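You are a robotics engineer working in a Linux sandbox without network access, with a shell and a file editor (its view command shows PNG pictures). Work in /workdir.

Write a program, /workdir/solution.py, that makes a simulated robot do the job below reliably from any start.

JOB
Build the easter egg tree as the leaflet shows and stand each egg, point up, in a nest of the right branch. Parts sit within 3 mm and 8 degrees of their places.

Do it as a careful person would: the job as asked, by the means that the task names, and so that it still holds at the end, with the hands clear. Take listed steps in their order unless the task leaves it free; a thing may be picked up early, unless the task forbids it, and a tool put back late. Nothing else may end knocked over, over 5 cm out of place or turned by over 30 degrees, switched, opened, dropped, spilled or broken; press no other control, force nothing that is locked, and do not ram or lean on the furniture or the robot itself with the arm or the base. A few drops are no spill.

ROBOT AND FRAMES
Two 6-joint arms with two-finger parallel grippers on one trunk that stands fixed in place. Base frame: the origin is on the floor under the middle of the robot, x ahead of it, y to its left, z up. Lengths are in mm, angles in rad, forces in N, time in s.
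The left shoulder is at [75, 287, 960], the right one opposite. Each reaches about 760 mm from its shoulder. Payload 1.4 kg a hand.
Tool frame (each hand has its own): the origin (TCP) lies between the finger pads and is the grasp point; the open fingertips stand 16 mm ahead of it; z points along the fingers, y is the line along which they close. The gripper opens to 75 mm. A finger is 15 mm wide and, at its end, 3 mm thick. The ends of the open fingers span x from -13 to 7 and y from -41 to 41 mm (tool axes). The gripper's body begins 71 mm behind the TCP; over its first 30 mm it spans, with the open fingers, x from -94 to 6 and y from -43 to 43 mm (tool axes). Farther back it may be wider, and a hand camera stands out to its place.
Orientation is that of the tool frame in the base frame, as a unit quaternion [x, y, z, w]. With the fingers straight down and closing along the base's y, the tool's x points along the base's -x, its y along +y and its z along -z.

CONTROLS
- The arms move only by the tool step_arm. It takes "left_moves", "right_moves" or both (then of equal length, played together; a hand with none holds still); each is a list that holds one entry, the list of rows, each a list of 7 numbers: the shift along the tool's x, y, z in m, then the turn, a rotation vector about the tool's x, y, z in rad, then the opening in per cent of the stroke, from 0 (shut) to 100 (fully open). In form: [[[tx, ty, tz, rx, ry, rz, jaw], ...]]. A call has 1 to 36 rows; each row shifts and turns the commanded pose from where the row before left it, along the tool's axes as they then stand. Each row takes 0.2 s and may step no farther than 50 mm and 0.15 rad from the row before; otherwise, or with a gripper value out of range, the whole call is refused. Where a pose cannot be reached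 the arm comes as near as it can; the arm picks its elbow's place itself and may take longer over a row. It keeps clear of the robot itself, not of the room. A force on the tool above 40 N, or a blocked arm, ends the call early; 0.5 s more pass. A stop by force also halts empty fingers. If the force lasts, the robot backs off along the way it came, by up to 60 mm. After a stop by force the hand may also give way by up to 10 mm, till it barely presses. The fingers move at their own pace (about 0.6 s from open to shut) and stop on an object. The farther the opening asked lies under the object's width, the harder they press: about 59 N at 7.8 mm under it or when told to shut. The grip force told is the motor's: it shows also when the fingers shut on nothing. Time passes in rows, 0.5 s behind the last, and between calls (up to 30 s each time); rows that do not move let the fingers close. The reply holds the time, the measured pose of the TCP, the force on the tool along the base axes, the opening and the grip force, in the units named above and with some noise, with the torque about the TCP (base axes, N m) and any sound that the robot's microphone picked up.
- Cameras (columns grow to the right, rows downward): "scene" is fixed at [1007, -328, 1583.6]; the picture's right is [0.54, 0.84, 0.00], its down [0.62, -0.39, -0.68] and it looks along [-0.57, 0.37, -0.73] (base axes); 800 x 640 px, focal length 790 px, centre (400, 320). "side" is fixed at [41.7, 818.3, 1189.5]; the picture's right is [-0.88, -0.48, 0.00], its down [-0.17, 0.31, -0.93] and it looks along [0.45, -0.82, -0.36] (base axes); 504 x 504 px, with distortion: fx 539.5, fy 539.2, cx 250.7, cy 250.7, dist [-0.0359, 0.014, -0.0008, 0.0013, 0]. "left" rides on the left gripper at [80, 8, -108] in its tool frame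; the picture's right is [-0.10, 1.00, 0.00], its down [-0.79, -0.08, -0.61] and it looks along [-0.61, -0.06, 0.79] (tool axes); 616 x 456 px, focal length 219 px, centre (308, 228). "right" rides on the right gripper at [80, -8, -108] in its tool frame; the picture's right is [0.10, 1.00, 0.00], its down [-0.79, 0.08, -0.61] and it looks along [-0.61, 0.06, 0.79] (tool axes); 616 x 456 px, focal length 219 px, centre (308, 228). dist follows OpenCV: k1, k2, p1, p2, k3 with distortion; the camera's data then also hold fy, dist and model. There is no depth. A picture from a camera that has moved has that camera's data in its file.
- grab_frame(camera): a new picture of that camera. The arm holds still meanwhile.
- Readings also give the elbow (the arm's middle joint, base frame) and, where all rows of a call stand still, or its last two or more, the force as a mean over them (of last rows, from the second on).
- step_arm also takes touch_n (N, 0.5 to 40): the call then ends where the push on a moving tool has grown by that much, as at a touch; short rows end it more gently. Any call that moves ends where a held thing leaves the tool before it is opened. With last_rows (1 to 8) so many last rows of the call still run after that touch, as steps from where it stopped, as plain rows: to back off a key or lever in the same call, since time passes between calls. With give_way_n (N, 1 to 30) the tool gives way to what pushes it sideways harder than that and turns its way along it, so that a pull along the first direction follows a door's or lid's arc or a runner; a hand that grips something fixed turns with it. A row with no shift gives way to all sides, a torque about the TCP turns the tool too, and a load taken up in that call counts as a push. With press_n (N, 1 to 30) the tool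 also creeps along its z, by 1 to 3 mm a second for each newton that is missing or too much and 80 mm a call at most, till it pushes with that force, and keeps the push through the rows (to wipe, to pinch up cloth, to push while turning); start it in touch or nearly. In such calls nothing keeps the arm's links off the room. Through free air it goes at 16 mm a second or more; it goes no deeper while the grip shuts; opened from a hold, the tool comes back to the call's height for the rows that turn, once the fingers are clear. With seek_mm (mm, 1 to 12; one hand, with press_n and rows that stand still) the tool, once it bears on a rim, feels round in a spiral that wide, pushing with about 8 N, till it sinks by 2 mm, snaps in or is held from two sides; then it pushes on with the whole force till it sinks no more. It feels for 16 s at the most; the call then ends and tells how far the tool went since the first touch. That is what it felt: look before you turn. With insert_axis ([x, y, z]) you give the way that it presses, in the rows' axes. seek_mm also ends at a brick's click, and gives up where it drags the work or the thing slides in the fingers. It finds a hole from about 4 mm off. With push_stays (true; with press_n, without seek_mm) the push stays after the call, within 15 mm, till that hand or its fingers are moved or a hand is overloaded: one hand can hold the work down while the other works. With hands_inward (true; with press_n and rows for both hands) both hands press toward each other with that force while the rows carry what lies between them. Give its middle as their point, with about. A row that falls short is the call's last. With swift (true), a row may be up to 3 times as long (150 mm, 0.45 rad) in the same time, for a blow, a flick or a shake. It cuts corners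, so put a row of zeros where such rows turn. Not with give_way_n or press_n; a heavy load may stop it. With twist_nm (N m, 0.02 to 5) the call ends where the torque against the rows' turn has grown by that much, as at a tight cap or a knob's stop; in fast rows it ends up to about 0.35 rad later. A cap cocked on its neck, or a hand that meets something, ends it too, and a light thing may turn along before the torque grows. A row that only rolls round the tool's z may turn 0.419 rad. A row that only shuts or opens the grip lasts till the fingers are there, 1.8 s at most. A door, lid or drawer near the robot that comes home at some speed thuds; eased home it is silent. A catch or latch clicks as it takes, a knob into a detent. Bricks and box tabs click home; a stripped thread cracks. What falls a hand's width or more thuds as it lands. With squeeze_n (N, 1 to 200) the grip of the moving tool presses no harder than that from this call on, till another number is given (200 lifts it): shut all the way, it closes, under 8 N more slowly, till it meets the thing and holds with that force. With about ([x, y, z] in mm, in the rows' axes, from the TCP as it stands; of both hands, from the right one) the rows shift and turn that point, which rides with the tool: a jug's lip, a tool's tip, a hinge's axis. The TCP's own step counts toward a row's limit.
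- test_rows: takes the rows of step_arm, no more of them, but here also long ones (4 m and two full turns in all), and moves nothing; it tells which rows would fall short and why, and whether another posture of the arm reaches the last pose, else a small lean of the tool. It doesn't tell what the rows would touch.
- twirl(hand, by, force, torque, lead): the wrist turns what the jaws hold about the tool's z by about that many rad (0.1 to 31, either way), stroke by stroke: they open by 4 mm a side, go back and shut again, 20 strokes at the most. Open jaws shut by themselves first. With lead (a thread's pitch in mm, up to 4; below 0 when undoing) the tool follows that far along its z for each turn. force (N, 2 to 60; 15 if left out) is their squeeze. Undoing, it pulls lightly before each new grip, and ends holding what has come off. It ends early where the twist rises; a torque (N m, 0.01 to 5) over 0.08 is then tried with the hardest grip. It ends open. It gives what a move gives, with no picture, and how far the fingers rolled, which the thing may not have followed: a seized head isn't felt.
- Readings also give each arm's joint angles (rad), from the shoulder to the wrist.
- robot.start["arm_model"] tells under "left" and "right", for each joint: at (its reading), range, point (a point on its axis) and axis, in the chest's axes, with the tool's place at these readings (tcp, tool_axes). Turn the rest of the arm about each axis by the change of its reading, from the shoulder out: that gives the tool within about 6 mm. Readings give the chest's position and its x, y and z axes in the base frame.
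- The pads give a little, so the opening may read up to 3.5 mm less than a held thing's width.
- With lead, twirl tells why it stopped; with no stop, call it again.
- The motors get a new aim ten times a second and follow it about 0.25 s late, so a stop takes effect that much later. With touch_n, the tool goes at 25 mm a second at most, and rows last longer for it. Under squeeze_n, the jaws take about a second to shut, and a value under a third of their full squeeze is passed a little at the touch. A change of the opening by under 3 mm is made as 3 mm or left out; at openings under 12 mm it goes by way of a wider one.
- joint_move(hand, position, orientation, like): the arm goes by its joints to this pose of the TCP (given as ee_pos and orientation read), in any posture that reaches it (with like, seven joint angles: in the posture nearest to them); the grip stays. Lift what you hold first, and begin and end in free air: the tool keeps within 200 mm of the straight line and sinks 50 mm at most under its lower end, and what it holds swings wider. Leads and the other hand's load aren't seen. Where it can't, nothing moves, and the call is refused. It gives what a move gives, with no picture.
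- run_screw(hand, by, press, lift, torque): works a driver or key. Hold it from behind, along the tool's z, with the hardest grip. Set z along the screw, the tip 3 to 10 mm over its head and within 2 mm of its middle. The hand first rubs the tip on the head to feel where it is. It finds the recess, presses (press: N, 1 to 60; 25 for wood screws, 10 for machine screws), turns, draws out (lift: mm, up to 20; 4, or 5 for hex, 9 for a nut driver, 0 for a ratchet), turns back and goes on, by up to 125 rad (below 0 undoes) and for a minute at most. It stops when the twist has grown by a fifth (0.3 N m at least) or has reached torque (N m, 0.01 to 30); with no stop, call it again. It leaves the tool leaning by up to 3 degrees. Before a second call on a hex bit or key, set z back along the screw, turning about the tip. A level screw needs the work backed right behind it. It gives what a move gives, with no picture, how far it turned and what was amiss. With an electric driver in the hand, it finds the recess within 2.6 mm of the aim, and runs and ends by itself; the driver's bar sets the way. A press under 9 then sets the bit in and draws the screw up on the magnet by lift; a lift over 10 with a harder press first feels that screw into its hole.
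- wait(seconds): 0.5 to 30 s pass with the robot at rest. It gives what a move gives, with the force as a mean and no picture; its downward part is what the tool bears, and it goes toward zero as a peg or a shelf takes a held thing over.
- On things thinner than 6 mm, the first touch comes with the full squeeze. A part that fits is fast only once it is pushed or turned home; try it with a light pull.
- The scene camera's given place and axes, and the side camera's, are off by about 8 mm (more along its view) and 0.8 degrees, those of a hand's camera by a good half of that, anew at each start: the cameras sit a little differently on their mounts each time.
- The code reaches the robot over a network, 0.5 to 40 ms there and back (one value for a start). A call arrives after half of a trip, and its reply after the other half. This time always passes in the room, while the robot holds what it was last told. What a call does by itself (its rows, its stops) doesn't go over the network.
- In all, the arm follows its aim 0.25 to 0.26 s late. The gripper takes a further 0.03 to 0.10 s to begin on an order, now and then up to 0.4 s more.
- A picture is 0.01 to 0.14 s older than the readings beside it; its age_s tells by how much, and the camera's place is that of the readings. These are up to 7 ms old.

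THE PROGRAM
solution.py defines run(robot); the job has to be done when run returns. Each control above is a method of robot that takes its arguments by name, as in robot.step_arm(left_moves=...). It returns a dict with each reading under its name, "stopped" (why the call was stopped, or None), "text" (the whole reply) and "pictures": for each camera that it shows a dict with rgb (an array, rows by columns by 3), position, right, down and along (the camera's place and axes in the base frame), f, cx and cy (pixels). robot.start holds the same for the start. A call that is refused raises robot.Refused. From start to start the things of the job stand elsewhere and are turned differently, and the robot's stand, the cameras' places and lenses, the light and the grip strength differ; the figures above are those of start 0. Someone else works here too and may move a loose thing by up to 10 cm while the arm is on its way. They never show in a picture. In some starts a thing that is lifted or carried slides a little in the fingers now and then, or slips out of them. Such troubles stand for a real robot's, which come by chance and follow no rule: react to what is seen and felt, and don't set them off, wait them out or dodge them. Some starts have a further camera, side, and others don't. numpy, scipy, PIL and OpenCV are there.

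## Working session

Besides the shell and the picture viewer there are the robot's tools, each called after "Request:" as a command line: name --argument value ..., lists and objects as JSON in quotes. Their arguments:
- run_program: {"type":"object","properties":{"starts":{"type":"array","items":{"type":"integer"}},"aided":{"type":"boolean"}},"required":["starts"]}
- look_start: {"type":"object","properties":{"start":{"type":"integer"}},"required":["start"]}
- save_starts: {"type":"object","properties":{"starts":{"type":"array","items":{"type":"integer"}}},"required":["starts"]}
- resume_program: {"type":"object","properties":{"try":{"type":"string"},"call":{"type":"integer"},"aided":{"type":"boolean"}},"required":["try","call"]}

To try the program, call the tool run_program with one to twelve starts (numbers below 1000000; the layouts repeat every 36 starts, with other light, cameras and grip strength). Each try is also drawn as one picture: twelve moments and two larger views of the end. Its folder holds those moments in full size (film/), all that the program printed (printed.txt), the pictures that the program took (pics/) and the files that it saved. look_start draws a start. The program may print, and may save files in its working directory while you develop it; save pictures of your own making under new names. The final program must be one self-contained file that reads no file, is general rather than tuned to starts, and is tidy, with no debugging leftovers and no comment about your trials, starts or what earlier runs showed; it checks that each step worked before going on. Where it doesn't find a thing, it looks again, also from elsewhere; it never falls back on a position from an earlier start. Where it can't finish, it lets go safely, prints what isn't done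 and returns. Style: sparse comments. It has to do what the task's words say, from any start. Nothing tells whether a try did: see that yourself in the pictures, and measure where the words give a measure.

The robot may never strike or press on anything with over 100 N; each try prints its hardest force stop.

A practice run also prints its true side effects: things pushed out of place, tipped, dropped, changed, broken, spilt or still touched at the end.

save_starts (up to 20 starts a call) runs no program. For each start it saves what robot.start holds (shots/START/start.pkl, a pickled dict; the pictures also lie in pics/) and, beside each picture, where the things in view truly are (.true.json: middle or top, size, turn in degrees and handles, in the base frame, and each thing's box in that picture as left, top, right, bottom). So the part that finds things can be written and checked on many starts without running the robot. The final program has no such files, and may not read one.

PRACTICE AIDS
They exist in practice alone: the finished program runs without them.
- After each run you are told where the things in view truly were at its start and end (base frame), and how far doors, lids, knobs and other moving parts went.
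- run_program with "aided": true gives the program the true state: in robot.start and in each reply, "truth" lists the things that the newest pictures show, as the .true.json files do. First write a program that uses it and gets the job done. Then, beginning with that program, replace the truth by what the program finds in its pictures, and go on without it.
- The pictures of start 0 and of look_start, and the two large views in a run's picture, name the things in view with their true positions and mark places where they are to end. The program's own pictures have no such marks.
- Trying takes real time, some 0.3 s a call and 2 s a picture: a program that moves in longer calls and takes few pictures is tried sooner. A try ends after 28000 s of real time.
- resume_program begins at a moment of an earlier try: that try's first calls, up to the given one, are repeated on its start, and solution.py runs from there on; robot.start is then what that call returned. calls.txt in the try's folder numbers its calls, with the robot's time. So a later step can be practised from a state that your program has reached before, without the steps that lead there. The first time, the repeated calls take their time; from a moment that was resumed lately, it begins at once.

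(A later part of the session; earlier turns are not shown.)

```bash
cd /workdir && ls && wc -l src/*.py && cat build.sh && cat src/a_geom.py src/b_shapes.py
```

```text
__pycache__
build.sh
dev
pics
runs
shots
solution.py
src
src_v1
start0
   80 src/a_geom.py
  164 src/b_shapes.py
  342 src/c_vision.py
  223 src/d_arm.py
  175 src/e_plan.py
  527 src/f_job.py
 1511 total
#!/bin/bash
cd /workdir
cat src/a_geom.py src/b_shapes.py src/c_vision.py src/d_arm.py src/e_plan.py src/f_job.py > dev/clean.py
if [ "$1" = final ]; then cp dev/clean.py solution.py; else cat dev/clean.py dev/hooks.py $1 > solution.py; fi
python3 -m py_compile solution.py && wc -l dev/clean.py
from collections import Counter
from functools import cache
from itertools import product, takewhile
from types import SimpleNamespace

import cv2
import numpy as np
from scipy import ndimage
from scipy.linalg import block_diag
from scipy.spatial import ConvexHull
from scipy.spatial.distance import cdist
from scipy.spatial.transform import Rotation

DEG = np.pi / 180
UP = np.array([0.0, 0.0, 1.0])


# ---------------------------------------------------------------- poses

def turn(axis, angle):
    c, s = np.cos(angle), np.sin(angle)
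    i, j = (axis + 1) % 3, (axis + 2) % 3
    R = np.eye(3)
    R[i, i] = R[j, j] = c
    R[j, i], R[i, j] = s, -s
    return R


def pose(p=(0, 0, 0), R=np.eye(3)):
    T = np.eye(4)
    T[:3, :3], T[:3, 3] = R, p
    return T


def upright(p, yaw=0.0):
    return pose(p, turn(2, yaw))


def inv(T):
    return pose(-T[:3, :3].T @ T[:3, 3], T[:3, :3].T)


def apply(T, points):
    return np.asarray(points) @ T[:3, :3].T + T[:3, 3]


def rotvec(R):
    return Rotation.from_matrix(R).as_rotvec()


def screw(d):
    return pose(d[:3], Rotation.from_rotvec(d[3:]).as_matrix())


def twist(T):
    return np.r_[T[:3, 3], rotvec(T[:3, :3])]


def shifted(T, d):
    return pose(T[:3, 3] + d, T[:3, :3])


def lean(T):
    return np.arccos(np.clip(T[2, 2], -1, 1))


def heading(T):
    return np.arctan2(T[1, 0] - T[0, 1], T[0, 0] + T[1, 1])


def wrap(angle, period=2 * np.pi):
    return (angle + period / 2) % period - period / 2


def unit(v):
    return v / np.maximum(np.linalg.norm(v, axis=-1, keepdims=True), 1e-9)


def skew(v):
    return np.array([[0, -v[2], v[1]], [v[2], 0, -v[0]], [-v[1], v[0], 0]])


# ---------------------------------------------------------------- shapes (mm)

class Solid:
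    """A convex piece of one stuff. Only its edges within the heights `span` are looked for in pictures."""

    def __init__(self, points, stuff, span=(-np.inf, np.inf)):
        points = np.asarray(points, float)
        hull = ConvexHull(points)
        self.planes, face = np.unique(hull.equations.round(4), axis=0, return_inverse=True)
        i, k = np.nonzero((hull.neighbors > np.arange(len(face))[:, None]) & (face[hull.neighbors] != face[:, None]))
        self.ends = points[np.c_[hull.simplices[i, (k + 1) % 3], hull.simplices[i, (k + 2) % 3]]]
        self.faces = np.c_[face[i], face[hull.neighbors[i, k]]]
        self.sharp = self.planes[self.faces, :3].prod(1).sum(1) < 0.5
        self.triangles, self.normals = points[hull.simplices], hull.equations[:, :3]
        self.points, self.stuff, self.span = points[hull.vertices], STUFFS.index(stuff), span
        self.centre = (points.min(0) + points.max(0)) / 2
        self.radius = np.linalg.norm(points - self.centre, axis=1).max()

    def distance(self, points):
        return (points @ self.planes[:, :3].T + self.planes[:, 3]).max(1)


def box(x, y, z):
    return [(a, b, c) for a in x for b in y for c in z]


def lathe(profile, x=0.0, n=28):
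    a = np.arange(n) * 2 * np.pi / n
    return np.concatenate([np.c_[x + r * np.cos(a), r * np.sin(a), np.full(n, z)] for r, z in profile])


def slab(outline, half):
    return [(x, y, z) for x, z in outline for y in (-half, half)]


def peg(z0, z1):
    return Solid(box((-6.1, 6.1), (-6.1, 6.1), (z0, z1)), 'trunk')


def board_shape():
    rim = ((2.3, 0), (0.7, -0.7), (0, -2.3), (0, -9.5), (0.9, -11.3))
    return [Solid([p for cut, z in rim for p in box((cut - 149.8, 149.8 - cut), (cut - 370, 370 - cut), (z,))], 'board')]


def foot_shape():
    return [Solid(lathe([(60.8, 7.3), (59.5, 15.5), (29.3, FOOT_TOP)], n=48), 'foot'), Solid(lathe([(67, 0), (67, 6.8)]), 'board', UNSEEN)]


def branch_shape(reach):
    bar = [box(side * np.array(x), side * np.array(y), (0, BAR_TOP - 0.2))
           for side in (-1, 1) for x, y in (((7, reach - 21), (-12.3, 12.3)), ((-7, 7), (7, 12.3)))]
    return [Solid(points, 'branch') for points in bar] + [
        Solid(lathe([(22.2, 0.6), (22.9, 6), (22.9, NEST_TOP)], x), 'nest') for x in (-reach, reach)]


def egg_shape(stuff):
    a = np.linspace(0.2, np.pi - 0.2, 13)
    width = 20.85 * np.sin(a) * (1 + 0.14 * np.cos(a) + 0.05 * np.cos(a) ** 2)
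    return [Solid(lathe(zip(width, 27.4 - 28 * np.cos(a)), n=20), stuff, (10, 99))]


def bird_shape():
    tail = [(-24.5, 56.5), (-28.7, 50), (-19.5, 32), (-11, 42)]
    belly = [(-19.5, 32), (-10, 25), (0.8, 22.7), (10.5, 23.7), (21, 33), (5, 43.3), (-11, 42)]
    head = [(21, 33), (22.7, 47), (22, 54.5), (17, 59.7), (9.5, 54.5), (5, 43.3)]
    beak = [(22.7, 47), (28, 51.5), (22, 54.5)]
    return [Solid(slab(WING, 7.4), 'red'), Solid(lathe([(13.5, 0), (13.5, 21.8), (11.5, 24.3)]), 'bird')] + [
        Solid(slab(outline, 7.2), 'bird') for outline in (tail, belly, head, beak)]


def hand_shape(opening):
    solids = [Solid(box((-94, 6), (-46, 46), (-101, -68)), 'grip', UNSEEN),
              Solid(lathe([(33, -101), (33, -200)], -44, 8), 'grip', UNSEEN),
              Solid(box((-20, 92), (-20, 20), (-140, -103)), 'grip', UNSEEN)]
    for side in (-1, 1):
        rings = [box((back, 6.5), side * (opening / 2 + np.array([-0.4, thick])), (z,)) for z, back, thick in
                 ((14, -5.5, 2.2), (-11, -24.3, 6.4), (-37, -43, 16.7), (-58, -92, 24), (-80, -94, 24))]
        solids += [Solid(a + b, 'grip', (-28, 20)) for a, b in zip(rings, rings[1:])]
    return solids


# Log colour of each stuff beside that of the board (red over green, green over blue, brightness), and its spread.
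COLOURS = {
    'table': ((-0.30, -0.11, -0.36), (0.04, 0.05, 0.3)),
    'board': ((0, 0, 0), (0.03, 0.045, 0.25)),
    'trunk': ((0.24, 0.12, -0.81), (0.06, 0.10, 0.3)),
    'foot': ((0.26, -0.07, -0.7), (0.12, 0.11, 0.3)),
    'branch': ((-0.42, 0.10, -0.5), (0.11, 0.08, 0.35)),
    'nest': ((0.07, 0.37, -0.49), (0.05, 0.10, 0.3)),
    'red': ((0.65, -0.12, -0.6), (0.22, 0.12, 0.3)),
    'blue': ((-0.29, -0.61, -0.5), (0.11, 0.15, 0.3)),
    'yellow': ((0.10, 0.7, -0.3), (0.06, 0.3, 0.3)),
    'bird': ((-0.04, -0.02, 0.03), (0.03, 0.06, 0.25)),
    'grip': ((-0.10, -0.21, -0.95), (0.05, 0.08, 0.35)),
}
STUFFS = list(COLOURS)
PALE, REDS = ([STUFFS.index(stuff) for stuff in group] for group in (('board', 'bird'), ('red', 'foot', 'trunk')))
UNSEEN = (0, 0)
FOOT_TOP, TRUNK_TOP, BAR_TOP, NEST_TOP = 26.0, 34.0, 12.0, 17.3
WING = [(-14.6, 38.7), (8.2, 33.5), (-3.1, 27.1)]
REACH = {'long branch': 110.0, 'middle branch': 85.0, 'short branch': 57.0}
SHAPES = {
    'board': board_shape(),
    'foot': foot_shape(),
    'peg': [peg(FOOT_TOP + 1.2, 42)],
    'trunk piece': [Solid(lathe([(13.55, 0), (13.55, TRUNK_TOP)]), 'trunk'), peg(TRUNK_TOP, 62)],
    'bird': bird_shape(),
    **{kind: branch_shape(reach) for kind, reach in REACH.items()},
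    **{stuff + ' egg': egg_shape(stuff) for stuff in ('red', 'blue', 'yellow')},
}


class Body:
    """A pose on a parent (None: the room), with its covariance in the body's own axes."""

    def __init__(self, T, spread=(1, 1, 1, 1, 1, 1), parent=None):
        self.put(T, spread, parent)

    @property
    def T(self):
        return self.parent.T @ self.local if self.parent else self.local

    def put(self, T, spread, parent=None):
        self.parent, self.local, self.cov = parent, inv(parent.T) @ T if parent else T, np.zeros((6, 6))
        self.loosen(spread)

    def loosen(self, spread):
        """Add doubt: mm along and degrees about the base axes."""
        R = np.kron(np.eye(2), self.T[:3, :3])
        self.cov = self.cov + R.T @ np.diag((np.array(spread) * np.repeat([1, DEG], 3)) ** 2) @ R

    def chain(self):
        return [self] + (self.parent.chain() if self.parent else [])


class Thing(Body):
    def __init__(self, kind, T, spread, parent=None):
        super().__init__(T, spread, parent)
        self.kind, self.solids, self.checked = kind, SHAPES.get(kind), False


def cast(things, eye, rays):
    """Where rays from the eye first meet the things: depth, index of the thing, stuff and surface normal."""
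    n = len(rays)
    depth, owner, stuff, normal = np.full(n, 1e4), np.full(n, -1), np.zeros(n, int), np.zeros((n, 3))
    for index, thing in enumerate(things):
        T = thing.T
        origin, local = apply(inv(T), eye), rays @ T[:3, :3]
        for solid in thing.solids:
            to = solid.centre - origin
            near = np.flatnonzero(to @ to - np.maximum(local @ to, 0) ** 2 < solid.radius ** 2)
            if not len(near):
                continue
            slope = local[near] @ solid.planes[:, :3].T
            t = -(solid.planes[:, :3] @ origin + solid.planes[:, 3]) / np.where(slope == 0, 1e-12, slope)
            enter = np.where(slope < 0, t, -np.inf)
            first = enter.max(1)
            hit = (first < np.where(slope < 0, np.inf, t).min(1)) & (first > 20) & (first < depth[near])
            k = near[hit]
            depth[k], owner[k], stuff[k] = first[hit], index, solid.stuff
            normal[k] = solid.planes[enter[hit].argmax(1), :3] @ T[:3, :3].T
    return depth, owner, stuff, normal
```

```bash
cd /workdir && cat src/c_vision.py
```

```text
# ---------------------------------------------------------------- seeing

def mode(samples, start, width):
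    for _ in range(6):
        weight = np.exp(-0.5 * (((samples - start) / width) ** 2).sum(1))
        start = (weight @ samples + 2 * start) / (weight.sum() + 2)
    return start


class View:
    """A picture from a hand camera, whose pose is the body `eye`."""

    def __init__(self, picture, eye):
        self.eye, self.f = eye, picture['f']
        self.centre = np.array([picture['cx'], picture['cy']]) - 0.5
        self.rgb = cv2.GaussianBlur(np.asarray(picture['rgb'], np.float32), (0, 0), 0.6)
        self.size = np.array(self.rgb.shape[1::-1])
        r, g, b = np.log(self.rgb + 8).transpose(2, 0, 1)
        self.tone = np.stack([r - g, g - b, (r + g + b) / 3], -1)

    def project(self, points):
        c = apply(inv(self.eye.T), points)
        return c[..., :2] / np.maximum(c[..., 2:], 1e-3) * self.f + self.centre

    def inside(self, u, border=0):
        return ((u >= border) & (u <= self.size - 1 - border)).all(-1)

    def cast(self, things, u):
        T = self.eye.T
        return cast(things, T[:3, 3], unit(np.c_[(u - self.centre) / self.f, np.ones(len(u))]) @ T[:3, :3].T)

    def grid(self, step):
        return np.mgrid[:self.size[1]:step, :self.size[0]:step][::-1].transpose(1, 2, 0)

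    def at(self, image, u):
        u = np.rint(np.clip(u, 0, self.size - 1)).astype(int)
        return image[u[..., 1], u[..., 0]]

    def balance(self, things, board=None):
        """Rate each pixel as each stuff, with the board and the table setting the colours. Returns the board's."""
        u = self.grid(8).reshape(-1, 2)
        tones, on_board = self.at(self.tone, u), self.cast(things, u)[2] == STUFFS.index('board')
        width, step = np.array([0.05, 0.07, 0.4]), np.array(COLOURS['table'][0])
        if board is None:
            fits = [np.exp(-0.5 * (((tones[:, None] - tones[on_board][::5] - d) / width) ** 2).sum(2)) for d in (0, step)]
            board = tones[on_board][::5][(fits[0][on_board].sum(0) * fits[1].sum(0)).argmax()]
        board = mode(tones[on_board], board, width)
        table = mode(tones[~on_board], board + step, width)
        light = table - step if np.mean(self.at(self.rgb, u)[on_board, 0] > 250) > 0.3 else board
        self.odds = np.empty((len(STUFFS),) + self.tone.shape[:2], np.float32)
        for i, (tone, spread) in enumerate(COLOURS.values()):
            middle = {'board': board, 'table': table, 'bird': board + tone}.get(STUFFS[i], light + tone)
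            off = (self.tone - middle.astype(np.float32)) / np.float32(spread)
            self.odds[i] = (1 + np.einsum('ijk,ijk->ij', off, off) / 8) ** -5.5 / np.prod(spread) / 16
        return board

    def likeness(self, things):
        """For each thing: how many sampled pixels should show it, and how many of them have its colour."""
        _, owner, stuff, _ = self.cast(things, self.grid(4).reshape(-1, 2))
        odds = self.odds[:, ::4, ::4].reshape(len(STUFFS), -1)
        alike = odds[stuff, np.arange(len(stuff))] > odds[:-1].max(0) / 5
        return np.array([np.bincount(owner[mask] + 1, minlength=len(things) + 1)[1:] for mask in (owner >= 0, alike)]).T

    def outline(self, things, wanted):
        """Points on the visible edges of the wanted things, their normals in the picture and the stuff on either side."""
        eye, parts = self.eye.T[:3, 3], []
        for thing in wanted:
            T = thing.T
            origin = apply(inv(T), eye)
            for solid in thing.solids:
                front = (solid.planes[:, :3] @ origin + solid.planes[:, 3] > 0)[solid.faces]
                ends = solid.ends[(front[:, 0] != front[:, 1]) | (front.all(1) & solid.sharp)]
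                gap = (6 if thing.kind == 'board' else 3) * max(np.linalg.norm(origin - solid.centre), 100) / self.f
                marks = np.r_[0, np.cumsum(np.linalg.norm(ends[:, 1] - ends[:, 0], axis=1))]
                along = np.arange(gap / 2, marks[-1], gap)
                k = np.searchsorted(marks, along) - 1
                way = unit(ends[k, 1] - ends[k, 0])
                x = ends[k, 0] + way * (along - marks[k])[:, None]
                rows = np.c_[x, apply(T, x), way @ T[:3, :3].T, np.full(len(x), things.index(thing))]
                parts.append(rows[(x[:, 2] > solid.span[0]) & (x[:, 2] < solid.span[1])])
        rows = np.concatenate(parts)
        rows = rows[self.inside(self.project(rows[:, 3:6]), 4)]
        local, world, way, owner = rows[:, :3], rows[:, 3:6], rows[:, 6:9], rows[:, 9].astype(int)
        u, far = self.project(world), np.linalg.norm(world - eye, axis=1)
        n = unit(self.project(world + 0.1 * way) - u) @ [[0, 1], [-1, 0]]
        depth, met, stuff, normal = (a.reshape(3, len(u), *a.shape[1:])
                                     for a in self.cast(things, np.r_[u, u - 1.2 * n, u + 1.2 * n]))
        hidden = (depth[0] < far - 1) | ((met[1:] != owner) & (depth[1:] < far - 8)).any(0) | (met[1:] != owner).all(0)
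        plain = (stuff[1] == stuff[2]) & ((normal[1] * normal[2]).sum(1) > 0.8) & (abs(depth[1] - depth[2]) < 8)
        keep = ~hidden & ~plain & (stuff[1:] != STUFFS.index('grip')).any(0)
        return SimpleNamespace(local=local[keep], owner=owner[keep], u=u[keep], n=n[keep], sides=stuff[1:, keep])

    def match(self, things, wanted, reach):
        """The outline, with the best edge within reach (pixels) across each point and how good that edge is."""
        m = self.outline(things, wanted)
        steps = np.arange(-reach - 5, reach + 5.1, 0.5)
        line = (m.u[:, None] + m.n[:, None] * steps[:, None]).astype(np.float32)
        m.goal, m.weight = m.u, np.zeros(len(m.u))
        if not len(line):
            return m
        beside = (m.n @ [[0, 1], [-1, 0]]).astype(np.float32)[:, None]
        rgb = sum(cv2.remap(self.rgb, line + k * beside, None, cv2.INTER_LINEAR, borderMode=cv2.BORDER_REPLICATE)
                  for k in (-1, 0, 1)) / 3
        slope = np.linalg.norm(np.gradient(rgb, axis=1), axis=2) * 2
        pixel = np.rint(np.clip(line, 0, self.size - 1)).astype(int)
        first, second = (self.odds[side[:, None], pixel[..., 1], pixel[..., 0]] for side in m.sides)
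        vote = ndimage.uniform_filter1d((first - second) / (first + second + 1), 7, axis=1)
        change = (np.roll(vote, 6, 1) - np.roll(vote, -6, 1)) / 2
        alike = np.isin(m.sides, [STUFFS.index('bird'), STUFFS.index('board')]).all(0) | (m.sides[0] == m.sides[1])
        trust = np.where(alike[:, None], 0.3 * (reach < 5), np.clip(change + 0.2 * (reach < 5), 0, 1))
        peak = (slope >= np.roll(slope, 1, 1)) & (slope >= np.roll(slope, -1, 1)) & (abs(steps) <= reach) & (slope > 2.5)
        merit = peak * trust * np.minimum(slope / 12, 1)
        j = np.clip((merit * slope ** 0.3 * np.exp(-0.5 * (steps / reach) ** 2)).argmax(1), 1, len(steps) - 2)
        a, b, c = (slope[np.arange(len(j)), j + k] for k in (-1, 0, 1))
        m.goal = m.u + m.n * (steps[j] + np.clip(0.25 * (a - c) / np.minimum(a - 2 * b + c, -1e-6), -1, 1))[:, None]
        m.weight = merit[np.arange(len(j)), j]
        return m


def refine(views, things, free, reaches, wanted=None):
    """Move the free bodies until the things' outlines lie on the edges in the views.

    Returns, for each thing, how many outline points were in sight and which share of them found an edge.
    """
    priors = [(vars(body).pop('rest', body.local), np.linalg.inv(body.cov)) for body in free]
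    for reach in reaches:
        matches = [view.match(things, wanted or things, reach) for view in views]
        for tolerance in np.array([1, 0.7, 0.5, 0.4]) * reach / 4 + 0.3:
            H, g = block_diag(*[P for _, P in priors]), np.concatenate(
                [P @ twist(inv(body.local) @ rest) for body, (rest, P) in zip(free, priors)])
            poses = np.array([thing.T for thing in things])
            for view, m in zip(views, matches):
                world = np.einsum('nij,nj->ni', poses[m.owner, :3], np.c_[m.local, np.ones(len(m.local))])
                m.miss = ((m.goal - view.project(world)) * m.n).sum(1)
                c = apply(inv(view.eye.T), world)
                push = (np.c_[m.n, -(m.n * c[:, :2]).sum(1) / c[:, 2]] * view.f / c[:, 2:]) @ view.eye.T[:3, :3].T
                J = np.zeros((len(world), 6 * len(free)))
                for i, body in enumerate(free):
                    sign = np.array([body in thing.chain() for thing in things])[m.owner] * 1.0 - (body is view.eye)
                    k, T = np.flatnonzero(sign), body.T
                    along = push[k] @ T[:3, :3] * sign[k, None]
                    J[k, 6 * i:6 * i + 6] = np.c_[along, np.cross(apply(inv(T), world[k]), along)]
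                weight = m.weight / (1 + (m.miss / tolerance) ** 2) ** 2 / max(0.7, tolerance) ** 2
                H, g = H + J.T @ (J * weight[:, None]), g + J.T @ (weight * m.miss)
            for body, d in zip(free, np.linalg.solve(H, g).reshape(-1, 6)):
                body.local = body.local @ screw(d)
    cov = np.linalg.inv(H)
    for i, body in enumerate(free):
        body.cov = cov[6 * i:6 * i + 6, 6 * i:6 * i + 6]
    for view, m in zip(views, matches):
        view.last = m
    owner = np.concatenate([m.owner for m in matches])
    found = np.concatenate([(m.weight > 0.05) & (abs(m.miss) < 1) for m in matches])
    return {thing: ((owner == i).sum(), found[owner == i].sum() / max((owner == i).sum(), 1)) for i, thing in enumerate(things)}


# ---------------------------------------------------------------- finding

def resting(kind):
    """The ways a thing can rest on a level surface, as poses about a point of that surface."""
    def spun(T, step, end=360):
        return [upright((0, 0, 0), yaw) @ T for yaw in np.arange(0, end, step) * DEG]

    if kind in REACH:
        return spun(np.eye(4), 4, 180)
    if kind == 'bird':
        sides = [pose((0, 32 * s, 13.5), turn(0, 99 * s * DEG)) for s in (-1, 1)]
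        return spun(np.eye(4), 8) + spun(sides[0], 8) + spun(sides[1], 8)
    lying = pose((-24, 0, 13.5 if kind == 'trunk piece' else 21), turn(1, np.pi / 2))
    return [np.eye(4)] + ([] if kind == 'foot' else spun(lying, 15))


@cache
def skin(kind):
    """Points spread over a thing's surface, with their normals, the area each stands for and their stuff."""
    rng, parts = np.random.default_rng(0), []
    solids = [solid for solid in SHAPES[kind] if solid.span != UNSEEN]
    for solid in solids:
        t = solid.triangles
        area = np.linalg.norm(np.cross(t[:, 1] - t[:, 0], t[:, 2] - t[:, 0]), axis=1) / 2
        k = rng.choice(len(t), 400, p=area / area.sum())
        points = np.einsum('nk,nkj->nj', rng.dirichlet([1, 1, 1], 400), t[k])
        bare = np.flatnonzero(np.all([(other.distance(points) > 0.05) | (other is solid) for other in solids], 0))
        few = bare[:180 // len(solids)]
        parts.append((points[few], solid.normals[k[few]], np.full(len(few), area.sum() * len(bare) / 400 / len(few)),
                      np.full(len(few), solid.stuff)))
    return [np.concatenate(a) for a in zip(*parts)]


def gains(view, things):
    """For every third pixel: how much better each stuff explains it than the things do, and their depth."""
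    u = view.grid(3)
    depth, _, stuff, _ = view.cast(things, u.reshape(-1, 2))
    odds, stuff = view.odds[:, ::3, ::3], stuff.reshape(u.shape[:2])
    known = np.where(stuff < 2, odds[:2].max(0), np.take_along_axis(odds, stuff[None], 0)[0])
    return np.clip(np.log((odds + 1) / (known + 1)), -2.5, 2.5), depth.reshape(u.shape[:2])


def evidence(views, maps, surface, T, shifts):
    """How much a thing posed at T and moved by each of the shifts adds to explaining the views."""
    points, normals, area, stuff = surface
    points, normals, total = apply(T, points), normals @ T[:3, :3].T, 0
    for view, (gain, depth) in zip(views, maps):
        to_eye = view.eye.T[:3, 3] - points - shifts[:, None]
        far = np.linalg.norm(to_eye, axis=2)
        pixels = area * np.maximum((to_eye * normals).sum(2), 0) * view.f ** 2 / far ** 3
        u = view.project(points + shifts[:, None])
        col, row = np.moveaxis(((np.clip(u, 0, view.size - 3) + 1.5) / 3).astype(int), 2, 0)
        total = total + (gain[stuff, row, col] * pixels * view.inside(u) * (depth[row, col] > far - 6)).sum(1)
    return total


def candidates(views, things, kind, spots):
    """The likeliest resting poses of one more thing of this kind, among the spots, with their evidence."""
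    maps, surface, rests = [gains(view, things) for view in views], skin(kind), resting(kind)
    hint = 0
    for view, (gain, _) in zip(views, maps):
        near, u = ndimage.uniform_filter(gain[SHAPES[kind][0].stuff], 3), view.project(spots + UP * 16)
        hint = hint + np.maximum(near[tuple((np.clip(u, 0, view.size - 1)[:, ::-1] / 3).astype(int).T)], 0) * view.inside(u)
    spots = spots[np.argsort(-hint)[:max(min((hint > 0.5).sum(), 900), 1)]]
    scores = np.array([evidence(views, maps, surface, T, spots) for T in rests])
    ways = np.array([T[:3, 2] for T in rests])
    found = []
    for _ in range(4):
        i, j = np.unravel_index(scores.argmax(), scores.shape)
        if scores[i, j] > max(0, 0.3 * found[0][1] if found else 0):
            found.append((shifted(rests[i], spots[j]), scores[i, j]))
        scores[np.ix_(np.linalg.norm(ways - ways[i], axis=1) < 1.2, np.linalg.norm(spots - spots[j], axis=1) < 25)] = 0
    return found


def wings(view, things):
    """The red patches in a view that have pale wood all round them and are none of the things, each as its pixels."""
    red = view.odds[REDS].max(0) > np.delete(view.odds, REDS, 0).max(0)
    pale = view.odds[PALE].max(0) > np.delete(view.odds, PALE, 0).max(0) / 4
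    labels, found = ndimage.label(red, np.ones((3, 3)))[0], []
    for i, (rows, cols) in enumerate(ndimage.find_objects(labels)):
        window = np.s_[max(rows.start - 5, 0):rows.stop + 5, max(cols.start - 5, 0):cols.stop + 5]
        away, green = ndimage.distance_transform_edt(labels[window] != i + 1), view.rgb[window][..., 1]
        rim = (away > 2) & (away < 3.5)
        if 8 < (away == 0).sum() < 3000 and pale[window][rim].mean() > 0.65:
            half = (np.percentile(green[away == 0], 10) + np.median(green[rim])) / 2
            patch, rim = (np.argwhere(mask)[:, ::-1] + (window[1].start, window[0].start) for mask in ((away < 2) & (green < half), rim))
            within, around = (np.isin(view.cast(things, u)[2], REDS).sum() / max(len(u), 1) for u in (patch, rim))
            vivid = len(patch) > 20 and np.percentile(view.at(view.tone, patch)[:, 0], 80) > np.median(view.at(view.tone, rim)[:, 0]) + 0.35
            if vivid and (within < 0.2 or around > within - 0.15):
                found.append(patch)
    return found


def bird_candidates(views, things, kind, spots):
    """The bird has the board's colour, so it is sought by its wing: resting poses that lay the wing on a red patch."""
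    found, best = [], []
    for view in views:
        eye = view.eye.T[:3, 3]
        for patch, rest, level in product(wings(view, things), resting(kind), (spots[:, 2].min(), spots[:, 2].max())):
            ray = view.eye.T[:3, :3] @ np.r_[(patch.mean(0) - view.centre) / view.f, 1]
            corners = apply(rest, [(x, -7.4 * np.sign(ray @ rest[:3, 1]), z) for x, z in WING]) + UP * level
            shift = eye + ray * (corners[:, 2].mean() - eye[2]) / ray[2] - corners.mean(0)
            triangle = np.c_[view.project(corners + shift), np.ones(3)]
            shared = (np.c_[patch, np.ones(len(patch))] @ np.linalg.pinv(triangle) > -0.03).all(1).sum()
            overlap = shared / (abs(np.linalg.det(triangle)) * 0.6 + len(patch) - shared)
            if overlap > 0.65 and ray[2] < 0 and np.linalg.norm(spots - shift - UP * level, axis=1).min() < 9:
                found.append((shifted(rest, shift + UP * level), overlap))
    for T, overlap in sorted(found, key=lambda pair: -pair[1]):
        if all(np.linalg.norm((T - other)[:3] * (1, 1, 1, 0.02)) > 0.5 for other, _ in best):
            best.append((T, overlap))
    return best[:12]


def fit_alone(views, things, thing, T, spread, reaches):
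    """Fit one thing from the pose T, and tell how well the views bear out its outline."""
    thing.put(T, spread, thing.parent)
    seen, share = refine(views, things, [thing], reaches, [thing])[thing]
    sharp = sum((view.last.weight * np.exp(-2 * view.last.miss ** 2)).sum() for view in views)
    return SimpleNamespace(quality=(share * seen + sharp) / (seen + 10), share=share, T=thing.T, cov=thing.cov)


def keep_best(thing, fits):
    best = max(fits, key=lambda fit: fit.quality)
    thing.put(best.T, np.zeros(6), thing.parent)
    thing.cov = best.cov
    return best


def fit_spin(views, things, thing, spread):
    """Fit a thing with a square peg, trying the turns about its own axis that the outline could mistake."""
    T = thing.T
    keep_best(thing, [fit_alone(views, things, thing, T @ upright((0, 0, 0), a * DEG), spread, (3, 2, 1.5)) for a in (0, 18, -18, 36, -36)])


def fit_widely(views, things, thing, axes, spread):
    """Fit a thing from many poses that are strewn round its present one by `spread` (mm, degrees) in the given axes."""
    rng, fits = np.random.default_rng(0), [fit_alone(views, things, thing, thing.T, (1, 1, 1, 1, 1, 1), (3, 1.5))]
    fits[0].quality += 0.15
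    for scale in np.linspace(1.2, 0.4, 24):
        best = keep_best(thing, fits)
        if best.share > 0.8:
            break
        frame = pose(apply(best.T, skin(thing.kind)[0].mean(0)), axes)
        T = frame @ screw(rng.normal(size=6) * spread * np.repeat([scale, scale * DEG], 3)) @ inv(frame) @ best.T
        fits.append(fit_alone(views, things, thing, T, (4, 4, 4, 6, 6, 6), (10, 5, 2.5, 1.5)))
    return keep_best(thing, fits).share


def find(views, things, kind, spots):
    """One more thing of this kind as the views show it, or None."""
    thing, fits = Thing(kind, np.eye(4), np.ones(6)), []
    for T, score in (bird_candidates if kind == 'bird' else candidates)(views, things, kind, spots):
        spread = (5, 5, 2, 10, 10, 15) if lean(T) > 1 else (5, 5, 1, 1, 1, 15)
        fit = fit_alone(views, things + [thing], thing, T, spread, (8, 4, 2, 1.5))
        if fit.quality > 0.45:
            fits.append((fit.quality * score ** 0.6, fit.T, spread))
    if not fits:
        return None
    _, T, spread = max(fits, key=lambda fit: fit[0])
    thing.put(T, spread)
    if kind == 'trunk piece':
        fit_spin(views, things + [thing], thing, spread)
    return thing


def find_board(view, level):
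    """Where a level board at this height best lies between table on all sides, as the view shows it."""
    area = Thing('board', upright((450, 0, level)), np.ones(6))
    area.solids = [Solid(box((-250, 250), (-600, 600), (-1, 0)), 'board')]
    tone = view.balance([area])
    cells = np.mgrid[50:950:5, -800:800:5].transpose(1, 2, 0)
    u = view.project(np.dstack([cells, np.full(cells.shape[:2], level)]))
    table, board = view.at(view.odds[0], u), view.at(view.odds[1], u)
    vote = np.float32((board - table) / (board + table + 1) * view.inside(u))
    best = []
    for yaw in np.arange(-9, 10, 3) * DEG:
        off = abs(np.mgrid[-230:231:5, -440:441:5].transpose(1, 2, 0) @ turn(2, yaw)[:2, :2]) - (150, 370)
        edge = off.max(2)
        score = cv2.filter2D(vote, -1, np.float32(np.where(edge < 0, 0.3 + 0.7 * (edge > -40), -1.0 * (edge < 40))),
                             borderType=cv2.BORDER_CONSTANT)
        best.append((score.max(), yaw, *cells.reshape(-1, 2)[score.argmax()]))
    _, yaw, x, y = max(best)
    return upright((x, y, level), yaw), tone
```

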